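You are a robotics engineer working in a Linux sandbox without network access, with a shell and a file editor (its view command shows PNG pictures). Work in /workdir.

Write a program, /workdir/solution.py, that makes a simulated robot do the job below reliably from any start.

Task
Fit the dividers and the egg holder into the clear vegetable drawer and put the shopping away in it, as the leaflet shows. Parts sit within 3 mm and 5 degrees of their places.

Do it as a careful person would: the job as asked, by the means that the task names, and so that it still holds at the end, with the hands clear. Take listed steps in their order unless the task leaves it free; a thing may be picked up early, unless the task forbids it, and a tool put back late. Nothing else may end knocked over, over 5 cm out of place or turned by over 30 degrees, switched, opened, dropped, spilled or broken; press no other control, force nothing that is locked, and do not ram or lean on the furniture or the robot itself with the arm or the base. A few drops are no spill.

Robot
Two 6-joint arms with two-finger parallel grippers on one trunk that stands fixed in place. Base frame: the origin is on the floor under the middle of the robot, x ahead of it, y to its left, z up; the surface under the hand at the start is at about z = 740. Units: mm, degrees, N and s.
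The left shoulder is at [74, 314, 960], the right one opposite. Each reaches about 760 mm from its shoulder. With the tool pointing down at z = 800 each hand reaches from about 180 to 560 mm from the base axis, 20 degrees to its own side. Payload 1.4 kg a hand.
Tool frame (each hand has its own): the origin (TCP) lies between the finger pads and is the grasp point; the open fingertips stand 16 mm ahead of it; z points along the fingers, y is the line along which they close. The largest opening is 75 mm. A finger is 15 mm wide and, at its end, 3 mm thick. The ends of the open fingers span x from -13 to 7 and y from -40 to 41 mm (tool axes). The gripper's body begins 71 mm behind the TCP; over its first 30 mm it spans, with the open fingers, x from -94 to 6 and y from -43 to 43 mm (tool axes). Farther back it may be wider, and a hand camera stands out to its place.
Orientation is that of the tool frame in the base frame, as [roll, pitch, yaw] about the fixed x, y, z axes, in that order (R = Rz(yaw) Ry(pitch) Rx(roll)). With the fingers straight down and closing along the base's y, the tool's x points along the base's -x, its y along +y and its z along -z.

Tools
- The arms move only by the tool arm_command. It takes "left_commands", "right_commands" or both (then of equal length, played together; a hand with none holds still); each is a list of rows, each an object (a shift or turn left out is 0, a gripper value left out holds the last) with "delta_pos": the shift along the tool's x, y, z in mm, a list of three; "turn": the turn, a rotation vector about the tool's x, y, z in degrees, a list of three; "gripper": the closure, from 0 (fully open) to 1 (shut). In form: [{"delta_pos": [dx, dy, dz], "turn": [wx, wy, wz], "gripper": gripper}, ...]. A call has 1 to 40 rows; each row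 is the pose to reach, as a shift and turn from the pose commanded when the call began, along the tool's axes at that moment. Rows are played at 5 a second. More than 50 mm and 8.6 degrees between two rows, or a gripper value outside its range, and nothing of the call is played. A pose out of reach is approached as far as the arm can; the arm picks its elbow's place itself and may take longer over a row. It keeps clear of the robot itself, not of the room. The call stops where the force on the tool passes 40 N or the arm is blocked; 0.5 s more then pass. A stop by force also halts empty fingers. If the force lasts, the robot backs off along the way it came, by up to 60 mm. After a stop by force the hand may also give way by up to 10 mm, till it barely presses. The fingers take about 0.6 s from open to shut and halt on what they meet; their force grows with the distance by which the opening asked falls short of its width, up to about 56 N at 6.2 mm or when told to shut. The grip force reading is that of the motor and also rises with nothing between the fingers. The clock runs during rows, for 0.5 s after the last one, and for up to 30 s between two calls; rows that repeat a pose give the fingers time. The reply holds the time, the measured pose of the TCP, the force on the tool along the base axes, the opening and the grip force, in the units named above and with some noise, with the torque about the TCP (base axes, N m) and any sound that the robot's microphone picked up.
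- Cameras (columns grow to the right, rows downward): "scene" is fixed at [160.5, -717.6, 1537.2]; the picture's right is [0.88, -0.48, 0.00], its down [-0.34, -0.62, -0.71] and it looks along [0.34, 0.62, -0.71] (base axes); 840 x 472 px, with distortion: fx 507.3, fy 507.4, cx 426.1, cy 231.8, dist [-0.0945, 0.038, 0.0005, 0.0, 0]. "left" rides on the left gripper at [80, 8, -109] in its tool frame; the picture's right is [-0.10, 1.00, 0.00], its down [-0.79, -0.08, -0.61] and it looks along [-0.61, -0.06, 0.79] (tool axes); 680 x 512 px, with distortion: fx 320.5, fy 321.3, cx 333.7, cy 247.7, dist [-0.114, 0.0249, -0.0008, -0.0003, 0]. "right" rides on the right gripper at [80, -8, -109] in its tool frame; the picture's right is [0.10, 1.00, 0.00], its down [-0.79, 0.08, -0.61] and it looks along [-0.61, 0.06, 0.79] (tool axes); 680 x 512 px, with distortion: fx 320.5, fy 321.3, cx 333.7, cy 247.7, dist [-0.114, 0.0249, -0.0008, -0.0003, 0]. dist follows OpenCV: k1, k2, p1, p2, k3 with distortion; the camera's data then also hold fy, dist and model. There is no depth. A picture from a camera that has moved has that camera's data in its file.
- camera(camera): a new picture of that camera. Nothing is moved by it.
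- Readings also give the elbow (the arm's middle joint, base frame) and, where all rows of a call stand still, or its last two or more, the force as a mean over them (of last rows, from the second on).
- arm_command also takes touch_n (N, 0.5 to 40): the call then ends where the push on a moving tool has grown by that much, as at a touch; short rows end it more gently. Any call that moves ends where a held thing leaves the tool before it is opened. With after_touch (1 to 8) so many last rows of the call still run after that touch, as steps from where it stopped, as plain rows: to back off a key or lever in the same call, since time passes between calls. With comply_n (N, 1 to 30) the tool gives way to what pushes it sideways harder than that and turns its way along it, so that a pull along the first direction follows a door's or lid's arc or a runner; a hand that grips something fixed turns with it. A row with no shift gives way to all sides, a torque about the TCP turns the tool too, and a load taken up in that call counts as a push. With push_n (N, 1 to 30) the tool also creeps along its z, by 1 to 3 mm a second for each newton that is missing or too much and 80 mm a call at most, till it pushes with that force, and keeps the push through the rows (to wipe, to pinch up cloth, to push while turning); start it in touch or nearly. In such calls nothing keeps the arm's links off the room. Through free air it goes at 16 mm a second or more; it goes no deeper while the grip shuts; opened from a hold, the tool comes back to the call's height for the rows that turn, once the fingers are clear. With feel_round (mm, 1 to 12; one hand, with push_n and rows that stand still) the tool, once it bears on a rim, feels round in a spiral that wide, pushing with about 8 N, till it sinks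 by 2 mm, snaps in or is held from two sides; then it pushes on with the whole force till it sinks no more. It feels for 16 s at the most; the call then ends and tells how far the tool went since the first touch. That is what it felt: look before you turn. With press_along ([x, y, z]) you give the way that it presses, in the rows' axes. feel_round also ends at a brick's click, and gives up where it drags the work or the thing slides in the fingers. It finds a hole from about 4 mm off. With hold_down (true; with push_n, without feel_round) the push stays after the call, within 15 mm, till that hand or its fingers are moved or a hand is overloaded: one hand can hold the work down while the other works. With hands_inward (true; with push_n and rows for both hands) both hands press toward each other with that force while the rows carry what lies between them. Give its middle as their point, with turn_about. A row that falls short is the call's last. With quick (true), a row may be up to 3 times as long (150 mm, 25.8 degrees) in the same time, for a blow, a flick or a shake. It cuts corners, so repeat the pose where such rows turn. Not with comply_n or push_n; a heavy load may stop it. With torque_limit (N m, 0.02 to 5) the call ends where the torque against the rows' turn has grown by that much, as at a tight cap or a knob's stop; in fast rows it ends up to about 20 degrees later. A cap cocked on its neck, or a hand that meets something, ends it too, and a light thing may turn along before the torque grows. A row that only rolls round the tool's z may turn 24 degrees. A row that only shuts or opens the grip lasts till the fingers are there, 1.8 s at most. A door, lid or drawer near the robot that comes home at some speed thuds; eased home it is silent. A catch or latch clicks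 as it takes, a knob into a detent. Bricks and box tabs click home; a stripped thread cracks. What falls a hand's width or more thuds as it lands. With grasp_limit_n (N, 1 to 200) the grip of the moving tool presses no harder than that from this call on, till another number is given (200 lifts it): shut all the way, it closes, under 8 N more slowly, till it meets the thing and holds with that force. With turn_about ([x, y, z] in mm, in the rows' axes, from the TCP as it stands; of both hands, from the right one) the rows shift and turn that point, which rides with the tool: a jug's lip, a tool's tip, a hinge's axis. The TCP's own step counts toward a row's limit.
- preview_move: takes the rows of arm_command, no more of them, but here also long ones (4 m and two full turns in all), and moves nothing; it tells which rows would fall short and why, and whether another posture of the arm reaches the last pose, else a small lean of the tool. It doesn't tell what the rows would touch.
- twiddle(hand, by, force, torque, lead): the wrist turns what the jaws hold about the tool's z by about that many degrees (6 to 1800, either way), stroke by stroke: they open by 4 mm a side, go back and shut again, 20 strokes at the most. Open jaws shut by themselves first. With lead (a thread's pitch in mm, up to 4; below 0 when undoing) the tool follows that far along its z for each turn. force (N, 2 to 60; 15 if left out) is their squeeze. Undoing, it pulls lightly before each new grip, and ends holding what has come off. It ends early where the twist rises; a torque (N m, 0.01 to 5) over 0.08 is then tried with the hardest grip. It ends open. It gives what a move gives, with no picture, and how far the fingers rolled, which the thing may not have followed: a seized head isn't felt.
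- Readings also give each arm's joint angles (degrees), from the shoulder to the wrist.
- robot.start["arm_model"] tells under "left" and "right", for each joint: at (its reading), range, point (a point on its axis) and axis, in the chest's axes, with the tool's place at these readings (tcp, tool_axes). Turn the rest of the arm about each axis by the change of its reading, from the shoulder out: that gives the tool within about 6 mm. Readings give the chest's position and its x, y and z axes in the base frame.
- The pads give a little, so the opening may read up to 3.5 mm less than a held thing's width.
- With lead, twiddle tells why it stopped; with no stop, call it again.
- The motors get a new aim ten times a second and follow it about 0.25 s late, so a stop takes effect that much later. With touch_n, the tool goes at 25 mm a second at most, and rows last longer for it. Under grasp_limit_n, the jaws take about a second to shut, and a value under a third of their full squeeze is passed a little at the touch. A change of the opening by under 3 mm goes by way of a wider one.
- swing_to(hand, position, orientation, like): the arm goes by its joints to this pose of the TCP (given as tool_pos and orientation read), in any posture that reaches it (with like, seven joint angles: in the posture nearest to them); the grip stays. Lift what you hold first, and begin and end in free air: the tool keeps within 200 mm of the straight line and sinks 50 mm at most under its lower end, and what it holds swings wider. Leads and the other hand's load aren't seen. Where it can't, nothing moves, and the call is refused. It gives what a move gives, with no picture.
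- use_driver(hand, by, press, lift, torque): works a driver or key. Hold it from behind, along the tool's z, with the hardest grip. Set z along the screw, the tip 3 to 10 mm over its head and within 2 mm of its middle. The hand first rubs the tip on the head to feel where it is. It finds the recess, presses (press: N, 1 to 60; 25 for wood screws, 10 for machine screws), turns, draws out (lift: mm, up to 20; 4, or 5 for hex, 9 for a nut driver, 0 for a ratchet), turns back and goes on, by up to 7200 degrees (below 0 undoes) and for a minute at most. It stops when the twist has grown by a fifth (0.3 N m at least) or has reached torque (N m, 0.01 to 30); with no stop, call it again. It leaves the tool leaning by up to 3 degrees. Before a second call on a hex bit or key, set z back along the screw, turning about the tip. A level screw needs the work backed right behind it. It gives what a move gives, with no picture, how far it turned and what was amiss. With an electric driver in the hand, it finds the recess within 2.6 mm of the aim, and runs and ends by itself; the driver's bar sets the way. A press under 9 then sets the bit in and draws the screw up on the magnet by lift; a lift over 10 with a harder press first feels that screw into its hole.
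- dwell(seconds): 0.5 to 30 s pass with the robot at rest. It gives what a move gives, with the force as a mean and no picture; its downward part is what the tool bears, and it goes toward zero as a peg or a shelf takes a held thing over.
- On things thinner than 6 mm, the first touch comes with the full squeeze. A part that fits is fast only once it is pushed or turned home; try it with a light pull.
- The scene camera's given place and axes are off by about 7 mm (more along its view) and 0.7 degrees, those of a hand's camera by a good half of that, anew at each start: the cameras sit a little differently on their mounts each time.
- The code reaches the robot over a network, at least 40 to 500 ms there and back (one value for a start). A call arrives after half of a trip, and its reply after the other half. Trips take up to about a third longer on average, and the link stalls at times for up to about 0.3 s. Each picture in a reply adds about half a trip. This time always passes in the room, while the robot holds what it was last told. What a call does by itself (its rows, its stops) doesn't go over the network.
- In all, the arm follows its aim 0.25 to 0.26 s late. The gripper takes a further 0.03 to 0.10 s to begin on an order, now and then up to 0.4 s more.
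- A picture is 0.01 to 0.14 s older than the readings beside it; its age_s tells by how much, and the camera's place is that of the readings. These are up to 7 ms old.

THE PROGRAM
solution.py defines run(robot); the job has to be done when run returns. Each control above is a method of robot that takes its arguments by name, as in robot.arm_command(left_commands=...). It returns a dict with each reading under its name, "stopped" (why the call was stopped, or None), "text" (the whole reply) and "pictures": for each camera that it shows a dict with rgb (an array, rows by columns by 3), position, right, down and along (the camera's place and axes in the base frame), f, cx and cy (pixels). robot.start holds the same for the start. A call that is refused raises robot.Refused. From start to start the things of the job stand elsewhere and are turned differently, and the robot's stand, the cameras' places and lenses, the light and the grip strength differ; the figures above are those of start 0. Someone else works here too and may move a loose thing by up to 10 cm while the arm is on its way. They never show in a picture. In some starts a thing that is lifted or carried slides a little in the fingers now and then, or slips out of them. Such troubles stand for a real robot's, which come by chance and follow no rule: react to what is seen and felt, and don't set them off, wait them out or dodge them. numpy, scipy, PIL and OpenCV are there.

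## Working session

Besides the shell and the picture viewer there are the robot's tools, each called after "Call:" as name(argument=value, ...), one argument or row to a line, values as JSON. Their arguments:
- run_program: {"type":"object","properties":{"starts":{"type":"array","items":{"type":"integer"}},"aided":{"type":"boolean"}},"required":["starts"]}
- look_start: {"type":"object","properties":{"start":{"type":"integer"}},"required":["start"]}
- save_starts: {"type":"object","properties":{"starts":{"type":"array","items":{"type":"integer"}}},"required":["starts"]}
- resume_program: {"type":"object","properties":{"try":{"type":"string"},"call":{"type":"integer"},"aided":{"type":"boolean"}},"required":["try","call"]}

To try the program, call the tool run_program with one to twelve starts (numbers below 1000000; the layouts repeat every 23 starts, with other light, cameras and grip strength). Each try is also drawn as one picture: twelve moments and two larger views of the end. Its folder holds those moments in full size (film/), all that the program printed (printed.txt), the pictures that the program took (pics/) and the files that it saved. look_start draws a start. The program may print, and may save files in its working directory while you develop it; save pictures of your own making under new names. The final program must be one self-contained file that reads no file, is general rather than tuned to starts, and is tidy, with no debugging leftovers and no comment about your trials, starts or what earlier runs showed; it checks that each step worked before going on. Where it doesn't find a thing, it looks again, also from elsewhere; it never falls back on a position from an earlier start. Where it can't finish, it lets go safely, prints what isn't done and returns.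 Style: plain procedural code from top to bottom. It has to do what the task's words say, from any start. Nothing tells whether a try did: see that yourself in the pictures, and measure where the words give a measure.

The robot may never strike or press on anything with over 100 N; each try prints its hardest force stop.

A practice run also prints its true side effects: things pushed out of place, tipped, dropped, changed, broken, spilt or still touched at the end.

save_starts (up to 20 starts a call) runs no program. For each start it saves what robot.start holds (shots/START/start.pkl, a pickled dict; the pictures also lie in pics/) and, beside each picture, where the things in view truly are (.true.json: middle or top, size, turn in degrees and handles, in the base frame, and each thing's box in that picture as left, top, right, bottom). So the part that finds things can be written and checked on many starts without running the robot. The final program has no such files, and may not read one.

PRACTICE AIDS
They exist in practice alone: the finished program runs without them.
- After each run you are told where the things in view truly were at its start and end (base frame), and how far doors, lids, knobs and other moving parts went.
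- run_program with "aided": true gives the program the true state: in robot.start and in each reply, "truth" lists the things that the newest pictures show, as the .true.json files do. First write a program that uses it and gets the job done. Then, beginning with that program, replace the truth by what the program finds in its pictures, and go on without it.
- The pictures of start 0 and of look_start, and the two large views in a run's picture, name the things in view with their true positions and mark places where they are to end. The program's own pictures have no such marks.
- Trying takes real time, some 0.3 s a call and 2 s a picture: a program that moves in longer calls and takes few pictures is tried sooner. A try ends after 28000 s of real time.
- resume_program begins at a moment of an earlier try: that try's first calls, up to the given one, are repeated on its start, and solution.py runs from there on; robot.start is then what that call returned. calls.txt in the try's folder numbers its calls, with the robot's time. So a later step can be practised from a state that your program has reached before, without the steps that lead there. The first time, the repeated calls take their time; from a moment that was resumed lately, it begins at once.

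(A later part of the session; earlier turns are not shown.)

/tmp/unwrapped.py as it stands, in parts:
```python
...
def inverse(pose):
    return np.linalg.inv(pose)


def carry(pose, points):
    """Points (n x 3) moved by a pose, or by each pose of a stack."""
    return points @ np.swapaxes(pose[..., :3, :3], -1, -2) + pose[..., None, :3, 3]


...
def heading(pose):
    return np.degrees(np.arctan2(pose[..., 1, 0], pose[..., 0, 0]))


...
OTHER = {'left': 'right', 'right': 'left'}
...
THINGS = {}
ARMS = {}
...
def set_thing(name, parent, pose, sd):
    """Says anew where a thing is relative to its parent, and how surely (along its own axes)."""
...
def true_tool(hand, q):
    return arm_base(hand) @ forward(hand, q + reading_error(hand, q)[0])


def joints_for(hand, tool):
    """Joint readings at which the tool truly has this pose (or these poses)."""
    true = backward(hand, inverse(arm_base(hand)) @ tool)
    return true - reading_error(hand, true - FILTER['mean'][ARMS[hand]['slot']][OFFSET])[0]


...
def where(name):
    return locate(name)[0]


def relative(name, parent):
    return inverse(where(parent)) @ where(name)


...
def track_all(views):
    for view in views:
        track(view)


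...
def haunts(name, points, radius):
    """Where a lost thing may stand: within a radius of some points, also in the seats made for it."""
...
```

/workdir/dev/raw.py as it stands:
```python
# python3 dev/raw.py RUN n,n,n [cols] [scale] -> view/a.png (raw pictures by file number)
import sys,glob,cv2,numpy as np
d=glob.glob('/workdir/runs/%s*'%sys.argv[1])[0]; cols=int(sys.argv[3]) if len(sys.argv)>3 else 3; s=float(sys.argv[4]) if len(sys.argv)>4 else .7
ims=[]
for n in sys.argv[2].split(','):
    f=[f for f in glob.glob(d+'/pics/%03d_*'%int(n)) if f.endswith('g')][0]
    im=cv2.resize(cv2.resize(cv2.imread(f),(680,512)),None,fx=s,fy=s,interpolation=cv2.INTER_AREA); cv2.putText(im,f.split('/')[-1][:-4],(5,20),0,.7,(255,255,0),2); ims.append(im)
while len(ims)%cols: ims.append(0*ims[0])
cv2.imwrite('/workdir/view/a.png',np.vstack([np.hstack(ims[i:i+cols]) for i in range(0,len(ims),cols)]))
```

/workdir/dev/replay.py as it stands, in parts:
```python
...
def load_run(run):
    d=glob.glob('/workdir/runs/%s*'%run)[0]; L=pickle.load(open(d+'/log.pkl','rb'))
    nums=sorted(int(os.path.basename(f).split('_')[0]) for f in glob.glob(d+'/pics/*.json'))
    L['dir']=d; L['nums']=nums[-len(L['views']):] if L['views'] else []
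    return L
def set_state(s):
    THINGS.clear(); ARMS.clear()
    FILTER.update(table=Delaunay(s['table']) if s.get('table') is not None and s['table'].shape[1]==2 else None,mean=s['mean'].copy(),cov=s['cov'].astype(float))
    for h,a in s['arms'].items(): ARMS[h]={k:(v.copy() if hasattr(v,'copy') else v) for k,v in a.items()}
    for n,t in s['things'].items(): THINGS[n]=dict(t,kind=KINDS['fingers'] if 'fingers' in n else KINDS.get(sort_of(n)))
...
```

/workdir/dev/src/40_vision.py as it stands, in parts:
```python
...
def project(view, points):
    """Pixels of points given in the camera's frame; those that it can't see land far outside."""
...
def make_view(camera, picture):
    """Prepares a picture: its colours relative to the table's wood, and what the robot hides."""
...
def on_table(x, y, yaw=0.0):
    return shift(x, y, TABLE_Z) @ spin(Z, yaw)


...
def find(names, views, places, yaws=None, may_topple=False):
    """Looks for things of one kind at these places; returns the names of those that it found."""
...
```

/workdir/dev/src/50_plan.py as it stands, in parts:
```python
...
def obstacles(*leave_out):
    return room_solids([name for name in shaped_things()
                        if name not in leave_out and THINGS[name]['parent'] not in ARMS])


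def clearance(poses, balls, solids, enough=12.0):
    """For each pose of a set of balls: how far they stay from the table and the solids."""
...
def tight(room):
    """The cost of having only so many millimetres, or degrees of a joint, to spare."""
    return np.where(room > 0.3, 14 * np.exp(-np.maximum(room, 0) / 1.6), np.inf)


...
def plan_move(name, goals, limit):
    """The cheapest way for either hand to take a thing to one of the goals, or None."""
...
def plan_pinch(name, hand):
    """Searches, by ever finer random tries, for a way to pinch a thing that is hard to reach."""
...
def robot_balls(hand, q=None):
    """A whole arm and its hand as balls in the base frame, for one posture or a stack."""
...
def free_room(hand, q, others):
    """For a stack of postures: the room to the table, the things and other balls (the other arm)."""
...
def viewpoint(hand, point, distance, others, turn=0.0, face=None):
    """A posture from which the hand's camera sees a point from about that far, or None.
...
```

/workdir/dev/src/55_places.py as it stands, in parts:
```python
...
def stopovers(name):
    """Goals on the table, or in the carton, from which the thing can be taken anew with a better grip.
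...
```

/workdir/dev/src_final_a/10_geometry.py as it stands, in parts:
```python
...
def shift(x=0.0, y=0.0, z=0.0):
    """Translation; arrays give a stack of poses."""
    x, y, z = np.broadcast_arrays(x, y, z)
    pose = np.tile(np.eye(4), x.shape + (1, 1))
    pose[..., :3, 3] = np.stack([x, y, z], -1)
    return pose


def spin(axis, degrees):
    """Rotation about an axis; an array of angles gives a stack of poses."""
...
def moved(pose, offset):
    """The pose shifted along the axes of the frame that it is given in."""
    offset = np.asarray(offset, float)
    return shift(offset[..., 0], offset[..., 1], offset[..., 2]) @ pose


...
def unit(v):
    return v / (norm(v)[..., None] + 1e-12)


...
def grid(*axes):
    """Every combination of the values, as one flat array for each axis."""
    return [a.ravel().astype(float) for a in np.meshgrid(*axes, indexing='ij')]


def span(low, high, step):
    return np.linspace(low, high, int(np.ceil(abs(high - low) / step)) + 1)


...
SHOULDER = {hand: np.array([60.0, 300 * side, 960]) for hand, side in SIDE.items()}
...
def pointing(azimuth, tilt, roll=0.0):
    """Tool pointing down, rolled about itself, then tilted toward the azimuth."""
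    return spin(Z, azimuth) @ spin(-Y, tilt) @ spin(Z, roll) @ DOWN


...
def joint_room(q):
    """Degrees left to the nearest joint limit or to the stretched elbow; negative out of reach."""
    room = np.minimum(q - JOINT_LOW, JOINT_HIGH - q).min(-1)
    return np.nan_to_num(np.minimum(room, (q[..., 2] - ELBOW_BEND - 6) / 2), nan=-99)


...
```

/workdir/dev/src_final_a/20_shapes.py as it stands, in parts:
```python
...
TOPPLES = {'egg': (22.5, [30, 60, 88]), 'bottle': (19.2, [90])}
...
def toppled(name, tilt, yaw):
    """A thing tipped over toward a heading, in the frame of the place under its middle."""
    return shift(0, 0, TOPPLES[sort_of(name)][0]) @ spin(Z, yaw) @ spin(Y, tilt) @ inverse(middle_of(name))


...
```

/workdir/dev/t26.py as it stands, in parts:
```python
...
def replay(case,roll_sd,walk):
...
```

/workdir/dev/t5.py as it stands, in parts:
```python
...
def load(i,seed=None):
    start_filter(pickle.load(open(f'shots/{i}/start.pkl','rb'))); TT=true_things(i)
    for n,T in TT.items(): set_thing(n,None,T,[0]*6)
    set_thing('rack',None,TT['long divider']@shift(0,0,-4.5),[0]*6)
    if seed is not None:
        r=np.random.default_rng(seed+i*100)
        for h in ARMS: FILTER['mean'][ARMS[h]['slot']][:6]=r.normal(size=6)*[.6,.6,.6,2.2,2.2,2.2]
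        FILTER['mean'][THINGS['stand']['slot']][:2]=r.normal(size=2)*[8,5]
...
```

```bash
cd /workdir && cat dev/src/50_plan.py
```

```text
# ---------------------------------------------------------------- planning

def grip_style(spots, depths, leans, force, mass, zone=None):
    """spots: where the fingers may close on it (x, z), how wide it is there, and the cost of that.
    depths: how far ahead of the tool's origin they may touch it. leans: of the closing line.
    zone: how far from its middle, and between which heights, it may be pinched if it is hard to reach."""
    return dict(spots=np.array(spots, float), depths=depths, leans=leans, force=force, mass=mass, zone=zone)


GRIPS = {
    'long divider': grip_style([(x, 60, 4, (x / 40) ** 2) for x in span(-120, 120, 10)], [0, 4], [0], 200, 0.1),
    'short divider': grip_style([(x, 59, 4, (x / 12) ** 2) for x in span(-24, 24, 8)], [0, 5, 10], [0], 200, 0.02),
    'cross divider': grip_style([(x, 58, 4, (x / 20) ** 2) for x in span(-45, 45, 15)], [0, 5], [0], 200, 0.04),
    'egg holder': grip_style([(x, 42, 3.4, (x / 8) ** 2) for x in (0, -7, 7)] + [(x, 45, 3.4, 6) for x in (-16, -13, 13, 16)],
                             [0, 4, 8, 12], [0], 200, 0.03, (14, 38, 46)),
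    'egg': grip_style([(0, 25, 43, 0), (-3, 30, 43, 4), (-7, 35, 43, 14)], [2, 6, 9], span(-18, 18, 6), 6, 0.06, (0, 22, 31)),
    'mandarin': grip_style([(0, 21, 52, 0), (0, 26, 52, 0.5), (0, 29, 52, 3)], [2, 8], span(-14, 14, 7), 6, 0.08, (0, 17, 19)),
    'rice cake': grip_style([(x, 21, 50, (x / 12) ** 2) for x in (0, -12, 12)], [2, 6, 10], [0], 6, 0.22, (48, 15, 24)),
    'radish': grip_style([(x, 25, 52, ((x - 3) / 12) ** 2) for x in (3, -9, 15)], [2, 6, 10], [0, -12, 12], 20, 0.3, (60, 22, 28)),
    'bottle': grip_style([(0, 42, 38.4, 0), (0, 47, 38.4, 1)], [2, 6, 10], [0], 15, 0.08, (0, 25, 47)),
}
HAND_OVER_OPENING = 22.0


def turns_of(name):
    """The turns about its z that leave a thing looking the same, as a column of poses."""
    return spin(Z, np.arange(0, 360, THINGS[name]['kind']['period'] or 10.0))[:, None]


def is_toppled(name):
    return sort_of(name) in TOPPLES and slant(where(name)) > 35


def grasps_of(name):
    """Ways to hold a thing: tool poses in its frame, by turn and style, with each style's width and cost."""
    grip, period = GRIPS[sort_of(name)], THINGS[name]['kind']['period']
    tilts = span(-120, 140, 5) if is_toppled(name) else span(-45, 70, 5)
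    spot, depth, lean, tilt, turn = grid(range(len(grip['spots'])), grip['depths'], grip['leans'], tilts, [0, 180] if period == 360 else [0])
    x, z, width, cost = grip['spots'][spot.astype(int)].T
    styles = shift(x, 0, z) @ spin(Z, turn) @ spin(X, lean) @ spin(-Y, tilt) @ DOWN @ shift(2, 0, -depth)
    cost = cost + (depth / 7) ** 2 + (lean / 14) ** 2 + ((tilt - 10) / 40) ** 2
    aloft = shift(0, 0, 2 * TABLE_Z)
    solids = THINGS[name]['kind']['solids']
    itself = aloft @ shift(*solids[:, :3].T), solids
    for across in np.unique(width):
        shut, ajar = (clearance(aloft @ styles[width == across], hand_balls(across + gap), itself) for gap in (2, 14))
        cost[width == across] += np.where(shut > 0.5, tight(ajar), np.inf)
    able = np.isfinite(cost)
    return turns_of(name) @ styles[able], width[able], cost[able]


def obstacles(*leave_out):
    return room_solids([name for name in shaped_things()
                        if name not in leave_out and THINGS[name]['parent'] not in ARMS])


def clearance(poses, balls, solids, enough=12.0):
    """For each pose of a set of balls: how far they stay from the table and the solids."""
    if len(poses) > 1 and len(poses) * balls.shape[-2] > 60000:
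        halves = zip(np.array_split(poses, 2), np.array_split(balls, 2) if balls.ndim == 3 else [balls] * 2)
        return np.concatenate([clearance(*half, solids, enough) for half in halves])
    points = carry(poses, balls[..., :3])
    radii = np.broadcast_to(balls[..., 3], points.shape[:2])
    least = np.minimum((points[..., 2] - radii).min(1) - TABLE_Z, enough)
    owner, points, radii = np.indices(radii.shape)[0].ravel(), points.reshape(-1, 3), radii.ravel()
    order = np.argsort(points[:, 2] - radii)
    owner, points, radii = owner[order], points[order], radii[order]
    lowest, middle, half = points[:, 2] - radii, (points.max(0) + points.min(0)) / 2, np.ptp(points, axis=0) / 2
    for pose, row in zip(*solids):
        extent = abs(pose[:3, :3]) @ row[3:6] + enough
        if (abs(pose[:3, 3] - middle) < half + extent + radii.max()).all():
            near = np.flatnonzero(abs(points[:np.searchsorted(lowest, pose[2, 3] + extent[2]), 0] - pose[0, 3])
                                  < extent[0] + radii.max())
            near = near[abs(points[near, 1] - pose[1, 3]) < extent[1] + radii[near]]
            np.minimum.at(least, owner[near], solid_distance(row, (points[near] - pose[:3, 3]) @ pose[:3, :3]) - radii[near])
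    return least


def thing_balls(name, spacing=6):
    edges = THINGS[name]['kind']['edges']
    cells = np.unique(edges[:, :3] // spacing, axis=0, return_index=True)[1]
    return np.c_[edges[cells, :3], np.zeros(len(cells))]


def tight(room):
    """The cost of having only so many millimetres, or degrees of a joint, to spare."""
    return np.where(room > 0.3, 14 * np.exp(-np.maximum(room, 0) / 1.6), np.inf)


def cramped(room):
    """The same, but it keeps on growing where there is no room."""
    return 14 * np.exp(-np.maximum(room, 0) / 1.6) - 9 * np.minimum(room, 0)


def near_edge(points):
    """Which points lie outside that part of the table on which things were seen to stand."""
    return FILTER['table'].find_simplex(points[..., :2]) < 0


def finger_way(tool):
    """The way up that slides the open fingers along what is between them."""
    closing = tool[..., :3, 1]
    return unit(Z - closing[..., 2:] * closing)


def level_above(name, pose):
    """The height at which a thing's underside is clear of all that is near this pose."""
    poses, rows = obstacles(name, 'leaflet')
    near = solid_distance(rows, carry(inverse(poses), pose[None, :3, 3])[:, 0]) < THINGS[name]['kind']['size'] + 70
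    return max((poses[near, 2, 3] + rows[near, 5]).max(initial=0) + 8, pose[2, 3] + 45)


def hand_cost(hand, tools, openings, solids, lift, limit):
    """What it costs to have the hand at each pose and to lift it from there; infinite from the limit on."""
    cost = np.full(len(tools), np.inf)
    able = np.flatnonzero(joint_room(backward(hand, tools)) > -8)
    room = [joint_room(joints_for(hand, moved(tools[able], up * Z))) for up in (0, lift[able, None])]
    cost[able] = tight(np.minimum(*room) / 1.5)
    for opening in np.unique(openings):
        balls = hand_balls(opening)
        for some in (balls[::7], balls):
            able = np.flatnonzero((cost < limit) & (openings == opening))
            if len(able):
                extra = tight(clearance(tools[able], some, solids))
                cost[able] += extra if some is balls else np.where(cost[able] + extra < limit[able], 0, np.inf)
    return np.where(cost < limit, cost, np.inf)


def plan_release(name, hand, held, widths, costs, goals, limit):
    """The cheapest goal, turn and style in which to let go of a thing, as their numbers, with the cost."""
    releases = where(goals['parent']) @ goals['releases']
    able = np.argsort(costs)[:min((costs < limit).sum(), 2000000 // len(held) // max(len(releases), 1))]
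    before = goals['costs'][:, None, None] + np.zeros((len(held), 1)) + costs[able]
    order, around, best = np.argsort(before, None), obstacles(name), None
    level = level_above(name, where(goals['parent']) @ goals['rests'][0])
    for start in range(0, len(order), 4000):
        some = order[start:start + 4000]
        some = some[before.flat[some] < limit]
        if len(some) == 0:
            break
        goal, turn, style = np.unravel_index(some, before.shape)
        style = able[style]
        total = before.flat[some] + hand_cost(hand, releases[goal] @ held[turn, style], widths[style] + 4, around,
                                              level - releases[goal, 2, 3], limit - before.flat[some])
        k = np.argmin(total)
        if total[k] < limit:
            limit, best = total[k], (goal[k], turn[k], style[k])
    return best, limit


def plan_move(name, goals, limit):
    """The cheapest way for either hand to take a thing to one of the goals, or None."""
    held, widths, costs = grasps_of(name)
    pose, plan = where(name), None
    tools = (pose @ held).reshape(-1, 4, 4)
    lift = np.full(len(tools), level_above(name, pose) - pose[2, 3])
    for hand in sorted(ARMS, key=lambda hand: norm(SHOULDER[hand] - pose[:3, 3])):
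        picks = hand_cost(hand, tools, np.tile(widths + 8, len(held)), obstacles(name), lift,
                          np.tile(limit - costs, len(held))).reshape(held.shape[:2])
        best, limit = plan_release(name, hand, held, widths, picks.min(0) + costs, goals, limit)
        if best:
            style = best[2]
            plan = dict(hand=hand, grasp=held[np.argmin(picks[:, style]), style], width=widths[style], cost=limit)
            DEBUG(plan.update(best=best, held=held[best[1:]], parts=(costs[style], picks[:, style].min(), goals['costs'][best[0]])))
    return plan


def least_cost(name, goals):
    """What putting a thing at one of the goals would cost if it could be taken in any way."""
    limit, grasps = 40, grasps_of(name)
    for hand in ARMS:
        limit = plan_release(name, hand, *grasps, goals, limit)[1]
    return limit


def slim_hand(hand, opening):
    """The hand's balls with just its own camera's cube, for when every millimetre counts."""
    cube = carry(THINGS[hand + ' camera']['base'], np.stack(grid([-9, 0, 9], [-9, 0, 9], [-21, -12, -3]), -1))
    return np.vstack([hand_balls(opening)[:-12], np.c_[cube, np.ones(len(cube))]])


def plan_pinch(name, hand):
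    """Searches, by ever finer random tries, for a way to pinch a thing that is hard to reach."""
    grip, pose, solids = GRIPS[sort_of(name)], where(name), obstacles()
    (aside, lowest, highest), width, leans = grip['zone'], grip['spots'][0, 2], 2.1 * max(grip['leans'])
    lengthy = bool(THINGS[name]['kind']['period'])
    opening = min(width + 10 + 15 * lengthy, FULL_OPEN)
    low, high = np.array([[-180, -leans, -10, -aside, lowest, -8, 0], [180, leans, 70, aside, highest, 9, 27]])
    if is_toppled(name):
        low[2], high[2] = -120, 140
    tries = RANDOM.uniform(low, high, (30000, 7))
    for scatter in 0.07 * 0.7 ** np.arange(10):
        turn, lean, tilt, x, z, near, depth = tries.T
        grasps = shift(x, 0, z) @ spin(Z, turn) @ spin(X, lean) @ spin(-Y, tilt) @ DOWN @ shift(-near, 0, -depth)
        beyond = np.array([near - FINGER_NEAR, depth - FINGER[-1, 0]])
        off_pad = norm(np.maximum(beyond, 0).T) + np.minimum(beyond.max(0), 0)
        askew = lengthy * abs((turn + 90) % 180 - 90)
        unsafe = 9 * np.exp(off_pad / 4.5) + (askew / 15) ** 2 + (x / 22) ** 2
        cost = unsafe + (lean / 16) ** 2 + cramped(joint_room(joints_for(hand, pose @ grasps)) / 1.2)
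        some = np.argsort(cost)[:max(500, len(tries) // 10)]
        tools, balls = pose @ grasps[some], slim_hand(hand, opening)
        room = np.array([clearance(moved(tools, up * finger_way(tools)), balls, solids) for up in (0, 6, 15, 30)])
        cost = cost[some] + cramped(room.min(0)) + 20 * (room < 0.5).sum(0)
        best = some[np.argsort(cost)[:30]]
        plan = dict(hand=hand, grasp=grasps[best[0]], width=width, opening=opening, cost=cost.min(), askew=askew[best[0]])
        DEBUG(plan.update(values=tries[best[0]], off_pad=off_pad[best[0]], parts=[unsafe[best[0]]]))
        spread = (high - low) * scatter * (0.4, 1, 1, 1, 2, 2, 2)
        drawn = tries[RANDOM.choice(best, 700)] + RANDOM.normal(size=(700, 7)) * spread
        tries = np.vstack([tries[best], np.c_[drawn[:, 0], drawn.clip(low, high)[:, 1:]]])
    return plan


def plan_edge_grip(name, hand):
    """The cheapest way to take a fallen divider by its upper and lower edges.
    The fingertips may touch what it lies on."""
    pose = where(name)
    turn, aside, tilt, depth = grid([0, 180], [12, 6, 18], span(-50, 50, 5), span(7, 14, 1))
    face = middle_of(name) @ spin(X, -90.0 * np.sign(pose[2, 1]))
    grasps = face @ spin(Z, turn) @ shift(aside) @ spin(-Y, tilt) @ DOWN @ shift(2, 0, -depth)
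    none = np.zeros(len(grasps))
    cost = hand_cost(hand, moved(pose @ grasps, 3 * Z), none + FULL_OPEN, obstacles(name), none + 60, none + 40)
    cost += 1.5 * (depth - 7) + (tilt / 15) ** 2 + abs(aside - 12) / 6
    DEBUG('   edge grip', hand, cost.min(), depth[np.argmin(cost)], tilt[np.argmin(cost)], aside[np.argmin(cost)])
    return dict(hand=hand, grasp=grasps[np.argmin(cost)], width=70, opening=FULL_OPEN, force=15, cost=cost.min())


def as_solids(balls):
    return shift(*balls[:, :3].T), np.c_[0 * balls[:, :3], balls[:, 3:].repeat(5, 1)]


def plan_hand_over(giver, goals):
    """Where in the air the other hand can take a divider by its top for one of the goals: the divider's
    pose and that hand's grasp, or None."""
    taker, name = OTHER[giver], ARMS[giver]['holds']
    (held, widths, costs), given, aloft = grasps_of(name), relative(giver, name), shift(0, 0, 2 * TABLE_Z)
    balls = hand_balls(FULL_OPEN)
    in_the_way = as_solids(np.c_[carry(aloft @ given, balls[:, :3]), balls[:, 3]])
    room = clearance(aloft @ held.reshape(-1, 4, 4), hand_balls(HAND_OVER_OPENING), in_the_way, 20)
    picks = tight(room / 2 - 2).reshape(held.shape[:2])
    best = plan_release(name, taker, held, widths, picks.min(0) + costs, goals, 50)[0]
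    if best is None:
        return None
    turn = RANDOM.integers(len(held), size=20000)
    grasps, poses = held[turn, best[2]], shift(*RANDOM.uniform((280, -150, 900), (480, 150, 1050), (len(turn), 3)).T)
    yaw, pitch, roll = RANDOM.uniform((0, -40, -90), (360, 40, 90), (len(turn), 3)).T
    poses = poses @ spin(Z, yaw) @ spin(Y, pitch) @ spin(X, roll)
    givers, takers = (np.array([joints_for(hand, poses @ away @ grasp) for away in (np.eye(4), shift(*way))])
                      for hand, grasp, way in ((giver, given, -70 * given[:3, 2]), (taker, grasps, 70 * Z)))
    cost = tight(joint_room(givers).min(0) / 5) + tight(joint_room(takers).min(0) / 5)
    cost += picks[turn, best[2]] + poses[:, 2, 3] / 100
    for k in np.argsort(cost)[:min(np.isfinite(cost).sum(), 100)]:
        pairs = [(giver, givers[:, k], arm_balls(taker, takers[0, k])),
                 (taker, takers[:, k], arm_balls(giver, givers[0, k]))]
        if min(free_room(*pair).min() for pair in pairs) > 20:
            DEBUG('   hand over at', poses[k, :3, 3], 'top', poses[k, :3, 2], 'grasp', grasps[k, :3, 3], 'given', given[:3, 3], 'pick %.1f' % picks[turn[k], best[2]], givers[0, k].round(), takers[0, k].round())
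            return poses[k], grasps[k]
    return None


def plan_slide(name, hand):
    """Where the hand should slide the thing that it pinches, to have it nearer and turned lengthwise."""
    tool, held, period = where(hand), relative(name, hand), THINGS[name]['kind']['period']
    inward = np.degrees(np.arctan2(*(SHOULDER[hand] - tool[:3, 3])[1::-1]))
    aside, length, turn = grid(span(-75, 75, 15), span(20, 160, 20), span(-45, 45, 15) if period else [0])
    offsets, cost = length[:, None] * spin(Z, inward + aside)[:, :3, 0], abs(turn) / 30
    for share in span(0.125, 1, 0.125):
        tools = moved(spin(Z, share * turn) @ moved(tool, -tool[:3, 3]), tool[:3, 3] + share * offsets + 4 * Z)
        room = np.minimum(clearance(tools, slim_hand(hand, ARMS[hand]['opening'] + 8), obstacles(name)),
                          clearance(moved(tools @ held, 6 * Z), thing_balls(name), obstacles(name)))
        cost = cost + cramped(room - 2) + cramped(joint_room(joints_for(hand, tools)) + 4)
    ends = tools @ held
    radial = (ends[:, :3, 3] - SHOULDER[hand]) * (1, 1, 0)
    crosswise = bool(period) * abs((unit(radial) * ends[:, :3, 1]).sum(1))
    return tools[np.argmin(cost + norm(radial) / 10 + 8 * crosswise + 20 * near_edge(ends[:, :3, 3]))]


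def raised(hand, tool, offset):
    """The tool's pose shifted; where the arm is too short for that, it is also tipped a little outward."""
    outward = unit((tool[:3, 3] - SHOULDER[hand]) * (1, 1, 0))
    tools = moved(spin(np.cross(outward, Z), span(0, 16, 1)) @ moved(tool, -tool[:3, 3]), tool[:3, 3] + offset)
    return tools[np.argmax(joint_room(joints_for(hand, tools)) > 0.8)]


def best_opening(name, tool, width, least):
    """The opening that leaves the fingers as much room outside as inside."""
    gaps = span(least, min(FULL_OPEN - width, 24), 1.5)
    room = np.array([clearance(tool[None], hand_balls(width + gap)[:-len(BODY_BALLS)], obstacles(name))[0] for gap in gaps])
    return width + gaps[np.argmax(np.minimum(room + 1, gaps / 2) + gaps / 100)]


def robot_balls(hand, q=None):
    """A whole arm and its hand as balls in the base frame, for one posture or a stack."""
    q = ARMS[hand]['joints'] if q is None else q
    balls = hand_balls(ARMS[hand]['opening'])
    balls = np.vstack([balls[:-len(BODY_BALLS):8] + (0, 0, 0, 4), BODY_BALLS[:-12:2] + (0, 0, 0, 3), BODY_BALLS[-12:]])
    held = ARMS[hand]['holds']
    if held:
        carried = thing_balls(held)[::2]
        balls = np.vstack([balls, np.c_[carry(inverse(where(hand)) @ where(held), carried[:, :3]), carried[:, 3] + 2]])
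    points = carry(true_tool(hand, q), balls[:, :3])
    return np.concatenate([np.concatenate([points, np.broadcast_to(balls[:, 3:], points.shape[:-1] + (1,))], -1),
                           arm_balls(hand, q)], -2)


def free_room(hand, q, others):
    """For a stack of postures: the room to the table, the things and other balls (the other arm)."""
    balls = robot_balls(hand, q)
    room = clearance(np.tile(np.eye(4), (len(q), 1, 1)), balls, obstacles(), 40)
    for other in others[::2]:
        room = np.minimum(room, (norm(balls[..., :3] - other[:3]) - balls[..., 3]).min(1) - other[3] - 15)
    return room


def between(hand, start, end, step):
    """Joint angles after start up to end, with the tool moving at most step mm and step / 5 degrees."""
    tools = forward(hand, np.linspace(start, end, 11))
    six = to_six(inverse(tools[:-1]) @ tools[1:])
    longest = 10 * max(norm(six[:, :3]).max(), 5 * norm(six[:, 3:]).max())
    return np.linspace(start, end, int(longest / step) + 2)[1:]


def ways_up(hand, q):
    """The posture itself and postures above it, some drawn toward the shoulder."""
    tool = true_tool(hand, q)
    inward = unit((SHOULDER[hand] - tool[:3, 3]) * (1, 1, 0))
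    up, back = grid([40, 90, 150, 220], [0, 40, 100, 180])
    raised = joints_for(hand, moved(tool, up[:, None] * Z + back[:, None] * inward))
    return np.vstack([q, raised[joint_room(raised) > 2]])


def route(hand, end):
    """Joint angles to pass on a short free way to a posture; None where there is none."""
    start, others = ARMS[hand]['joints'], robot_balls(OTHER[hand])
    ends = true_tool(hand, np.array([start, end]))[:, :3, 3]
    at_ends = free_room(hand, np.array([start, end]), others)
    checked = {}

    def shortfall(a, b):
        if (key := (a.tobytes(), b.tobytes())) not in checked:
            q = between(hand, a, b, 15)
            wanted = (np.minimum(at_ends, 10) - 2 + 0.25 * norm(true_tool(hand, q)[:, None, :3, 3] - ends)).min(1)
            checked[key] = (np.minimum(wanted, 25) - free_room(hand, q, others)).max()
        return checked[key]

    paths = [np.array([start, a, b, end]) for a in ways_up(hand, start) for b in ways_up(hand, end)]
    paths.sort(key=lambda path: norm(np.diff(path, axis=0) * (1, 1, 1, 0.5, 0.3, 0.2)).sum())
    for slack in (0, 6):
        for path in paths:
            if all(shortfall(path[k], path[k + 1]) <= slack for k in (0, 2, 1)):
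                return path[1:]
    return None


def viewpoint(hand, point, distance, others, turn=0.0, face=None):
    """A posture from which the hand's camera sees a point from about that far, or None.
    turn: how far to the side of the line from the shoulder it should look.
    face: the normal of a plate that it should not see edge on."""
    radial = np.degrees(np.arctan2(*(point - SHOULDER[hand])[1::-1]))
    far, steep, aside = grid(distance * np.array([0.85, 1, 1.2, 1.45, 1.8]), span(6, 62, 8), span(-75, 75, 15))
    camera = (inverse(where(hand)) @ where(hand + ' camera'))[:3, 3]
    eyes = point - far[:, None] * pointing(radial + aside, steep)[:, :3, 2]
    q = joints_for(hand, moved(pointing(radial + aside, steep - 17) @ shift(*-camera), eyes))
    cost = 8 * abs(np.log(far / distance)) + ((steep - 28) / 20) ** 2 + ((aside - turn) / 40) ** 2
    cost += tight(joint_room(q) / 3 - 1)
    if face is not None:
        cost += 20 * np.maximum(0.55 - abs(unit(eyes - point) @ face), 0)
    best = np.argsort(cost)[:250]
    best = best[np.isfinite(cost[best])]
    if len(best) == 0:
        return None
    sight = unit(eyes[best] - point)
    blocked = clearance(np.eye(4)[None].repeat(len(best), 0), np.concatenate(
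        [point + sight[:, None] * span(45, 150, 3)[:, None], np.zeros((len(best), 36, 1))], -1), obstacles()) < 0
    cost = cost[best] + 3 * blocked + tight(free_room(hand, q[best], others) / 3 - 6)
    return q[best[np.argmin(cost)]] if np.isfinite(cost.min()) else None
```

```bash
cd /workdir && python3 dev/raw.py 030_start208 70,72,77,87,90,94,114,136,139 3 0.75
```

```text
(no output)
```

View /workdir/view/a.png

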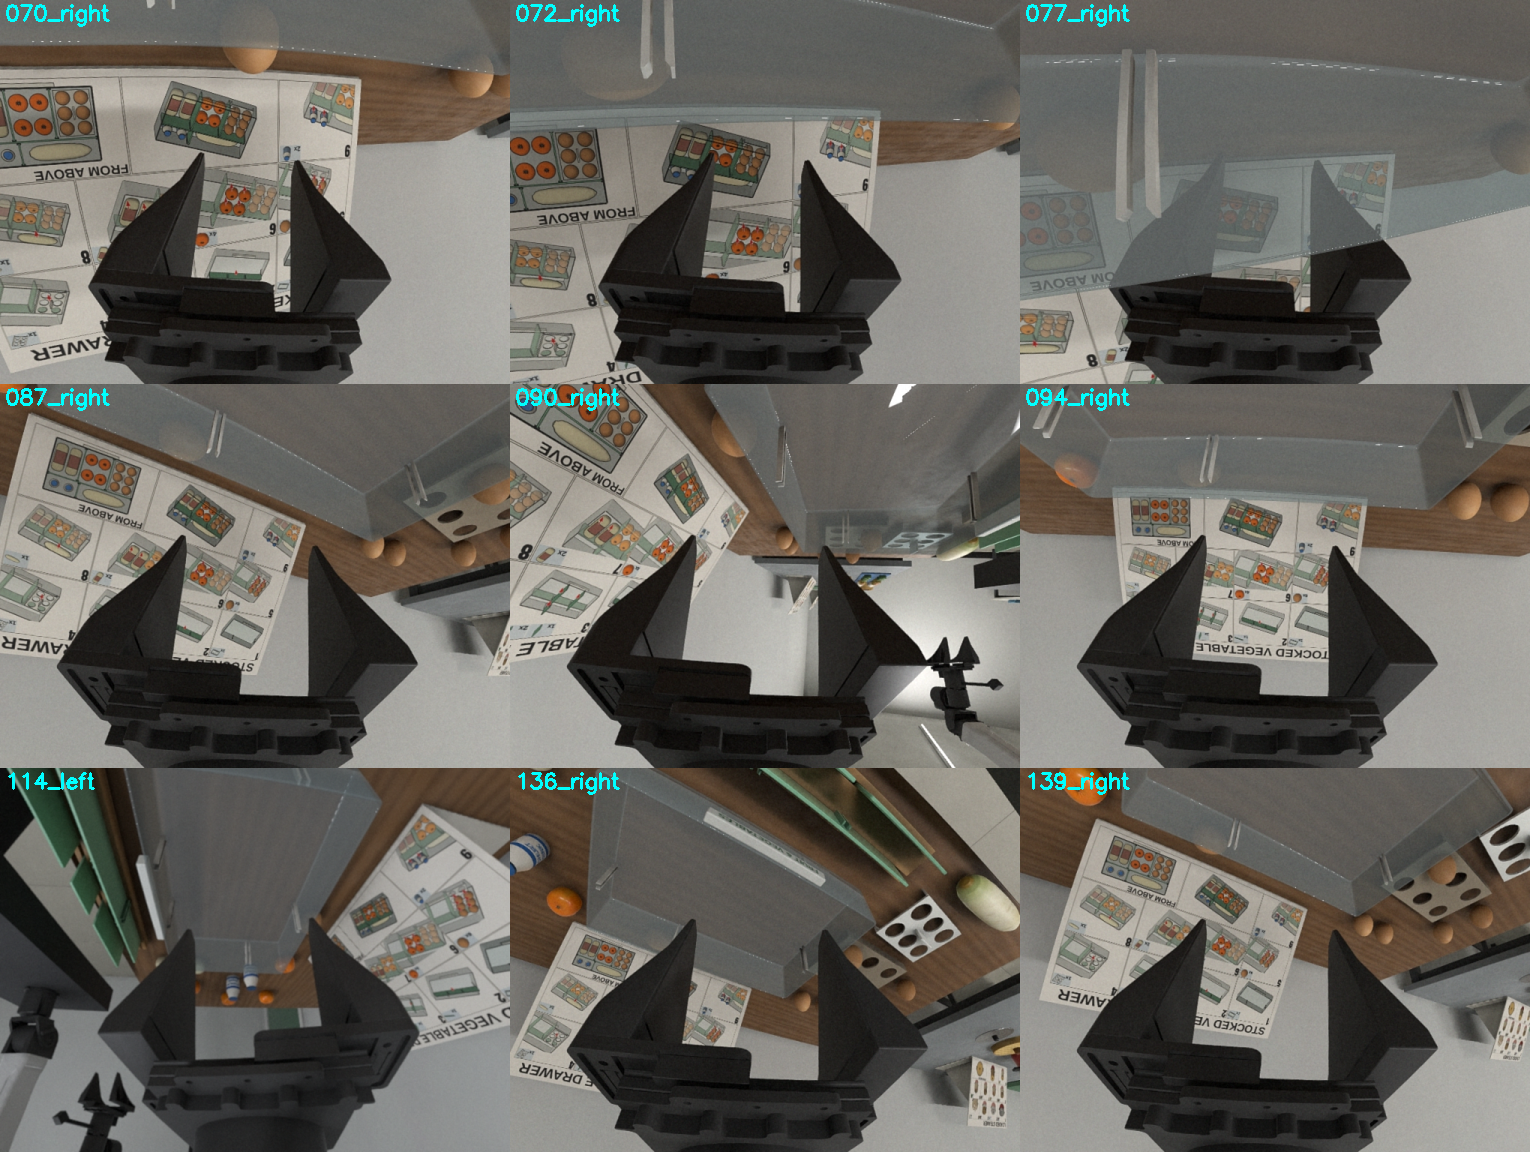

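```bash
cd /workdir && grep -n "TOPPLES\|def toppled" -A3 dev/src/20_shapes.py | head -40; grep -n "egg 2" runs/031_start208/debug.txt | head; cat > dev/t34.py <<'EOF'
exec(open('/workdir/dev/replay.py').read().split("if __name__")[0])
L=load_run('031_start208'); set_state(L['views'][16]['state'])
print(where('drawer')[:3,3], heading(where('drawer')), where('egg 2')[:3,3], where('leaflet')[:3,3], TOPPLES['egg'])
for yaw in range(0,360,45):
    pose=on_table(634,-116)@toppled('egg',TOPPLES['egg'][1][0],np.array([float(yaw)]))[0]
    set_thing('egg 2',None,pose,np.zeros(6))
    ps=[plan_pinch('egg 2',h) for h in ARMS]
    print(yaw,[round(p['cost'],1) for p in ps], (plan_move('egg 2',stopovers('egg 2'),39) or {}).get('cost'))
EOF
python3 dev/t34.py 2>&1 | tail -12
```

```text
214:TOPPLES = {'egg': (22.5, [30, 60, 88]), 'bottle': (19.2, [90])}
215-
216-
217-def sort_of(name):
--
227:def toppled(name, tilt, yaw):
228-    """A thing tipped over toward a heading, in the frame of the place under its middle."""
229:    return shift(0, 0, TOPPLES[sort_of(name)][0]) @ spin(Z, yaw) @ spin(Y, tilt) @ inverse(middle_of(name))
230-
231-
232-def rack_kind():
44:>> egg 2 to stopover right cost 6.8 [3.1] at [643. -35.] grasp [-3.77 -4.39 39.97] tilt 40 call 35 view 16 PINCH [15.61 19.74 35.68  0.   31.    1.65 10.54] off pad -4.9
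53:  strays {'egg 2': np.float64(0.44)}
62:egg 2 0.60(480,-300,740,0,t0) 0.55(481,-299,740,-179,t3) 0.55(481,-298,739,-61,t4) 0.49(463,-316,768,-129,t98) 0.47(504,-301,749,160,t60)
63:  found egg 2 [ 480.82 -299.07  740.43] tilt 2 was [ 479.17 -301.5   765.  ]
64:END {'long divider': np.False_, 'short divider': np.False_, 'cross divider 1': np.False_, 'cross divider 2': np.False_, 'egg holder': np.False_, 'radish 1': np.False_, 'rice cake 1': np.False_, 'rice cake 2': np.False_, 'bottle 1': np.False_, 'bottle 2': np.False_, 'mandarin 1': np.False_, 'mandarin 2': np.False_, 'mandarin 3': np.False_, 'mandarin 4': np.False_, 'egg 1': np.False_, 'egg 2': np.False_, 'egg 3': np.False_, 'egg 4': np.False_, 'egg 5': np.False_, 'egg 6': np.False_} {'long divider': [-190.2, -1.0, 4.8, 87.3, 0.3], 'short divider': [-232.4, 1.1, 4.7, 87.3, 0.1], 'cross divider 1': [-226.7, 135.4, 4.0, 87.4, 0.6], 'cross divider 2': [-238.5, -134.1, 5.0, 87.2, 0.2], 'egg holder': [-122.3, 342.6, 0.3, 84.2, 0.0], 'radish 1': [-234.3, 393.0, 0.0, -88.4, 0.0], 'rice cake 1': [-118.6, -294.1, 0.2, 1.0, 0.0], 'rice cake 2': [-206.0, -442.0, 0.2, 87.8, 0.0], 'bottle 1': [69.2, -307.8, -0.1, 0.1, 0.0], 'bottle 2': [27.6, -391.7, -0.1, 0.1, 0.0], 'mandarin 1': [24.3, -526.5, 0.2, 0.1, 0.0], 'mandarin 2': [-97.4, -433.1, 0.2, 0.1, 0.0], 'mandarin 3': [155.4, -501.9, 0.2, 0.1, 0.0], 'mandarin 4': [153.1, -259.6, -0.0, 0.1, 0.0], 'egg 1': [-13.4, 259.9, 11.2, 87.7, 0.0], 'egg 2': [3.6, -256.4, 0.5, 0.1, 1.9], 'egg 3': [181.0, 288.4, -0.0, 0.1, 0.0], 'egg 4': [92.6, 474.5, -0.1, 0.1, 0.0], 'egg 5': [8.6, 480.7, 0.1, 0.1, 0.0], 'egg 6': [176.9, 356.4, 0.1, 0.1, 0.0]}
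[477.36 -42.57 739.93] -0.03760351331768851 [643.26 -35.37 739.88] [697.36 -86.26 739.67] (22.5, [30, 60, 88])
0 [np.float64(141.4), np.float64(4.1)] None
45 [np.float64(91.5), np.float64(8.5)] None
90 [np.float64(101.8), np.float64(13.2)] None
135 [np.float64(91.1), np.float64(58.2)] None
180 [np.float64(89.3), np.float64(7.6)] None
225 [np.float64(91.1), np.float64(5.9)] None
270 [np.float64(98.5), np.float64(5.3)] None
315 [np.float64(757.0), np.float64(4.1)] None
```

```bash
cd /workdir && cat > dev/t35.py <<'EOF'
exec(open('/workdir/dev/replay.py').read().split("if __name__")[0])
import json,time
L=load_run('031_start208'); set_state(L['views'][16]['state'])
def raw_view(run,n):
    f=glob.glob('/workdir/runs/%s/pics/%03d_*.json'%(run,n))[0]; j=json.load(open(f)); cam=f.split('_')[-1][:-5]
    pic=dict(j,rgb=cv2.imread(f[:-4]+'png')[:,:,::-1].copy())
    ARMS[cam]['opening']=75.0
    return make_view(cam,pic)
THINGS['egg 2']['lost']=True
views=[raw_view('030_start208',n) for n in (87,90,94)]
track_all(views)
def without(view,names):
    mask = view['masked'].astype(np.uint8)
    for name in names:
        at = project(view, carry(inverse(view['pose']) @ where(name), THINGS[name]['kind']['edges'][:, :3]))
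        if (at > -999).any():
            hull = cv2.convexHull(at[at[:, 0] > -999].astype(np.int32))
            cv2.polylines(cv2.fillConvexPoly(mask, hull, 1), [hull], True, 1, 3)
    return dict(view, masked=mask > 0)
pts=np.array([where('egg 2')[:3,3]]); 
for vs in (views,[without(v,['drawer']) for v in views]):
    t=time.time(); print(find(['egg 2'],vs,haunts('egg 2',pts,170),None,True), time.time()-t)
for v in views: print(v['pose'][:3,3], v['pose'][:3,2])
for hand in ARMS:
  for turn in (75,-75,90):
    q=viewpoint(hand,np.array([643,-35,765.]),330,robot_balls(OTHER[hand]),turn)
    if q is not None: print(hand,turn,(true_tool(hand,q)@relative(hand+' camera',hand))[:3,3])
EOF
python3 dev/t35.py 2>&1 | tail -22
```

```text
  vNone r: 
  vNone r: 
  vNone r: 
egg 2 0.19(690,85,740,0,t0) 0.12(679,124,747,-59,t52) 0.11(663,89,742,0,t30) 0.11(666,103,748,-20,t64) 0.10(680,77,741,40,t29)
[] 0.5518379211425781
egg 2 0.18(690,85,740,0,t0) 0.17(637,-134,752,79,t57) 0.15(616,-148,748,38,t66) 0.14(635,-130,740,0,t0) 0.12(627,-127,744,39,t33)
[] 0.699152946472168
[ 425.67 -133.36  996.21] [ 0.82  0.43 -0.39]
[ 538.26 -309.46  919.5 ] [ 0.3   0.95 -0.12]
[375.25  -9.11 960.67] [ 0.96 -0.04 -0.26]
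left 75 [ 448.73  299.86 1046.29]
left -75 [ 448.73  299.86 1046.29]
left 90 [ 448.73  299.86 1046.29]
right 75 [ 540.68 -307.82  919.96]
right -75 [377.26  -9.16 959.01]
right 90 [ 540.68 -307.82  919.96]
```

```bash
cd /workdir && grep -n "JOINT_LOW\|JOINT_HIGH\|def pointing" -A2 dev/src/10_geometry.py | head -30; cat > dev/t36.py <<'EOF'
exec(open('/workdir/dev/replay.py').read().split("if __name__")[0])
L=load_run('031_start208'); set_state(L['views'][16]['state'])
THINGS['egg 2']['lost']=True
def viewpoint2(hand, point, distance, others, turn=0.0, roll=0.0):
    radial = np.degrees(np.arctan2(*(point - SHOULDER[hand])[1::-1]))
    far, steep, aside = grid(distance * np.array([0.85, 1, 1.2, 1.45, 1.8]), span(6, 62, 8), span(-75, 75, 15))
    camera = (inverse(where(hand)) @ where(hand + ' camera'))[:3, 3]
    sights = pointing(radial + aside, steep)
    eyes = point - far[:, None] * sights[:, :3, 2]
    q = joints_for(hand, moved(sights @ spin(Z, roll) @ inverse(pointing(0.,17.)) @ pointing(0.,0.) @ shift(*-camera), eyes))
    cost = 8 * abs(np.log(far / distance)) + ((steep - 28) / 20) ** 2 + ((aside - turn) / 40) ** 2
    cost += tight(joint_room(q) / 3 - 1)
    best = np.argsort(cost)[:250]
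    best = best[np.isfinite(cost[best])]
    if len(best) == 0:
        return None
    sight = unit(eyes[best] - point)
    blocked = clearance(np.eye(4)[None].repeat(len(best), 0), np.concatenate(
        [point + sight[:, None] * span(45, 150, 3)[:, None], np.zeros((len(best), 36, 1))], -1), obstacles()) < 0
    cost = cost[best] + 3 * blocked + tight(free_room(hand, q[best], others) / 3 - 6)
    return q[best[np.argmin(cost)]] if np.isfinite(cost.min()) else None
print(np.round(inverse(pointing(0.,17.)) @ pointing(0.,0.),2))
for p in ([643,-35,765.],[634,-116,765.]):
 for hand in ['right','left']:
  for roll in (0,60,-60,100,-100,140,-140,180):
    out=[]
    for turn in (0,45,-45):
      q=viewpoint2(hand,np.array(p),250,robot_balls(OTHER[hand]),turn,float(roll))
      out.append(None if q is None else (true_tool(hand,q)@relative(hand+' camera',hand))[:3,3].round().astype(int).tolist())
    print(p,hand,roll,out)
EOF
python3 dev/t36.py 2>&1 | tail -40
```

```text
102:JOINT_LOW = np.array([-148, -88, 2, -88, 2, -118.0])
103:JOINT_HIGH = np.array([173, 118, 175, 88, 178, 118.0])
104-SHOULDER = {hand: np.array([60.0, 300 * side, 960]) for hand, side in SIDE.items()}
105-UPPER_ARM, FOREARM = 264.0, np.hypot(245, 60)
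--
112:def pointing(azimuth, tilt, roll=0.0):
113-    """Tool pointing down, rolled about itself, then tilted toward the azimuth."""
114-    return spin(Z, azimuth) @ spin(-Y, tilt) @ spin(Z, roll) @ DOWN
--
155:    room = np.minimum(q - JOINT_LOW, JOINT_HIGH - q).min(-1)
156-    return np.nan_to_num(np.minimum(room, (q[..., 2] - ELBOW_BEND - 6) / 2), nan=-99)
157-
[[ 0.96  0.    0.29  0.  ]
 [ 0.    1.    0.    0.  ]
 [-0.29  0.    0.96  0.  ]
 [ 0.    0.    0.    1.  ]]
[643, -35, 765.0] right 0 [[459, -119, 912], [550, -283, 906], [443, -68, 912]]
[643, -35, 765.0] right 60 [[499, 19, 962], [461, -65, 1001], [499, 19, 962]]
[643, -35, 765.0] right -60 [[524, -133, 962], [553, -160, 962], [524, -133, 962]]
[643, -35, 765.0] right 100 [[506, -97, 1025], [500, -152, 1001], [491, -60, 962]]
[643, -35, 765.0] right -100 [[529, -87, 982], [529, -87, 982], [529, -87, 982]]
[643, -35, 765.0] right 140 [[556, -157, 1025], [556, -157, 1025], [556, -157, 1025]]
[643, -35, 765.0] right -140 [[494, -20, 1025], [494, -20, 1025], [494, -20, 1025]]
[643, -35, 765.0] right 180 [[529, -338, 1078], [529, -338, 1078], [384, 62, 1120]]
[643, -35, 765.0] left 0 [[521, 175, 941], [433, 86, 941], [521, 175, 941]]
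[643, -35, 765.0] left 60 [[535, 152, 973], [490, 117, 973], [590, 160, 912]]
[643, -35, 765.0] left -60 [[427, 22, 1051], [427, 22, 1051], [427, 22, 1051]]
[643, -35, 765.0] left 100 [[449, 76, 1051], [449, 76, 1051], [490, 117, 973]]
[643, -35, 765.0] left -100 [[483, 57, 1001], [483, 57, 1001], [483, 57, 1001]]
[643, -35, 765.0] left 140 [[375, 36, 1120], [375, 36, 1120], [375, 36, 1120]]
[643, -35, 765.0] left -140 [[531, 158, 1051], [531, 158, 1051], [531, 158, 1051]]
[643, -35, 765.0] left 180 [[559, 277, 1078], [559, 277, 1078], [559, 277, 1078]]
[634, -116, 765.0] right 0 [[541, -296, 912], [541, -296, 912], [454, -125, 939]]
[634, -116, 765.0] right 60 [[512, -90, 982], [509, -122, 982], [523, -59, 982]]
[634, -116, 765.0] right -60 [[529, -184, 982], [550, -209, 982], [529, -184, 982]]
[634, -116, 765.0] right 100 [[540, -121, 997], [508, -197, 1025], [540, -121, 997]]
[634, -116, 765.0] right -100 [[515, -154, 982], [515, -154, 982], [509, -122, 982]]
[634, -116, 765.0] right 140 [[533, -227, 1025], [533, -227, 1025], [533, -227, 1025]]
[634, -116, 765.0] right -140 [[512, -90, 982], [512, -90, 982], [512, -90, 982]]
[634, -116, 765.0] right 180 [[507, -362, 1120], [507, -362, 1120], [497, 8, 1001]]
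[634, -116, 765.0] left 0 [[486, 216, 1030], [449, 112, 978], [486, 216, 1030]]
[634, -116, 765.0] left 60 [[528, 122, 1017], [528, 122, 1017], [528, 122, 1017]]
[634, -116, 765.0] left -60 [[390, -23, 1017], [390, -23, 1017], [423, 37, 1017]]
[634, -116, 765.0] left 100 [[493, 57, 1051], [493, 57, 1051], [493, 57, 1051]]
[634, -116, 765.0] left -100 [[424, -36, 1155], [424, -36, 1155], [470, 86, 1017]]
[634, -116, 765.0] left 140 [[272, -78, 1030], [272, -78, 1030], [332, 0, 1078]]
[634, -116, 765.0] left -140 [[502, 180, 1078], [502, 180, 1078], [502, 180, 1078]]
[634, -116, 765.0] left 180 [[583, 204, 1078], [583, 204, 1078], [583, 204, 1078]]
```

```bash
cd /workdir && cat dev/x_base.py dev/x_behind.py; grep -n "pointing(" dev/src/*.py | grep -v "def " | cut -c1-170; sed -n 66,86p runs/030_start208/calls.txt | cut -c1-150; grep -n "without_dividers" dev/src/*.py
```

```text
def x_state(run,k):
    import glob
    L=_pickle.load(open(glob.glob('/workdir/runs/%s*/log.pkl'%run)[0],'rb')); s=L['views'][k]['state']
    THINGS.clear(); ARMS.clear()
    FILTER.update(table=Delaunay(s['table']) if s.get('table') is not None and s['table'].shape[1]==2 else None,mean=s['mean'].copy(),cov=s['cov'].astype(float))
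    for h,a in s['arms'].items(): ARMS[h]=a
    for n,t in s['things'].items(): THINGS[n]=dict(t,kind=KINDS['fingers'] if 'fingers' in n else KINDS.get(sort_of(n)))
def do_job(robot):
    survey(robot)
    work_on(robot, all_named('egg'), behind_drawer, choose_nearer)
dev/src/50_plan.py:361:    eyes = point - far[:, None] * pointing(radial + aside, steep)[:, :3, 2]
dev/src/50_plan.py:362:    q = joints_for(hand, moved(pointing(radial + aside, steep - 17) @ shift(*-camera), eyes))
dev/src/60_motion.py:121:    q = joints_for(hand, moved(pointing(70.0 * SIDE[hand], 15.0), (150, 560 * SIDE[hand], 1020)))
dev/src/70_survey.py:23:            q = joints_for(hand, moved(pointing(azimuth * side + turn, tilt), (x, y * side + turn, z)))
66 131.6 s arm_command
67 132.6 s arm_command
68 134.9 s arm_command
69 137.3 s arm_command
70 138.9 s arm_command
71 139.0 s camera
72 142.1 s arm_command
73 143.2 s arm_command
74 143.3 s camera
75 148.1 s arm_command
76 149.2 s arm_command
77 149.4 s camera
78 156.0 s arm_command
79 157.7 s arm_command
80 160.8 s arm_command
81 161.9 s arm_command
82 162.1 s camera
83 165.5 s arm_command
84 166.6 s arm_command
85 166.7 s camera
86 169.6 s arm_command
dev/src/40_vision.py:413:def without_dividers(view):
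dev/src/40_vision.py:431:    views = [without_dividers(view) for view in views]
```

```bash
cd /workdir && grep -n camera runs/030_start208/calls.txt | head -24 | cut -d: -f2 | tr '\n' ';'; echo; head -5 runs/030_start208/calls.txt; sed -n 86,112p runs/030_start208/calls.txt | tr '\n' ';'; cat dev/x_fall.py; cat dev/build.py | head -40
```

```text
6 10.5 s camera;9 15.2 s camera;12 19.2 s camera;15 22.9 s camera;18 27.1 s camera;21 31.9 s camera;24 35.6 s camera;27 39.4 s camera;31 47.4 s camera;34 52.0 s camera;37 56.1 s camera;40 59.7 s camera;43 63.9 s camera;46 68.8 s camera;49 72.4 s camera;52 76.3 s camera;57 118.7 s camera;59 120.9 s camera;63 126.1 s camera;71 139.0 s camera;74 143.3 s camera;77 149.4 s camera;82 162.1 s camera;85 166.7 s camera;
1 0.8 s swing_to
2 1.7 s swing_to
3 5.2 s arm_command
4 9.3 s arm_command
5 10.4 s arm_command
86 169.6 s arm_command;87 170.7 s arm_command;88 170.8 s camera;89 173.3 s arm_command;90 174.3 s arm_command;91 174.5 s camera;92 177.6 s arm_command;93 178.6 s arm_command;94 178.8 s camera;95 182.4 s arm_command;96 183.5 s arm_command;97 183.6 s camera;98 186.2 s arm_command;99 187.3 s arm_command;100 187.4 s camera;101 190.1 s arm_command;102 191.2 s arm_command;103 191.3 s camera;104 194.9 s arm_command;105 198.1 s arm_command;106 199.2 s arm_command;107 199.3 s camera;108 202.8 s arm_command;109 203.8 s arm_command;110 204.0 s camera;111 206.8 s arm_command;112 207.9 s arm_command;def _run(robot):
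    x_state('026_start106',39)
    for hand in ARMS: resync(robot,hand)
    name='cross divider 2'
    for _ in range(2):
        try:
            free_hands(robot); seek_lost(robot)
            if name not in shaped_things() or in_place(name): break
            choice=choose_move([name])
            if not choice: print('no choice'); break
            move(robot,*choice)
        except (Setback, robot.Refused) as s:
            print('setback',s); DEBUG('SETBACK',s)
    print(in_place(name))
import glob,sys,re
parts=[open(f).read().rstrip('\n')+'\n' for f in sorted(glob.glob('/workdir/dev/src/*.py'))]
src='\n\n'.join(parts)
if 'final' in sys.argv:
    src=src.replace(",\n                DEBUG=(edges, outward, at, normal, scale, offset, close[best], rate))",")")
    src=''.join(l for l in src.splitlines(True) if 'DEBUG' not in l)
    open('/tmp/unwrapped.py','w').write(src); exec(open('/workdir/dev/wrap.py').read()); src=wrap(src)
else:
    src+='\n\n'+open('/workdir/dev/debug.py').read()
    for f in sys.argv[1:]: src+='\n\n'+open(f).read()
open('/workdir/solution.py','w').write(src); compile(src,'solution.py','exec'); print(len(src.splitlines()),'lines')
```

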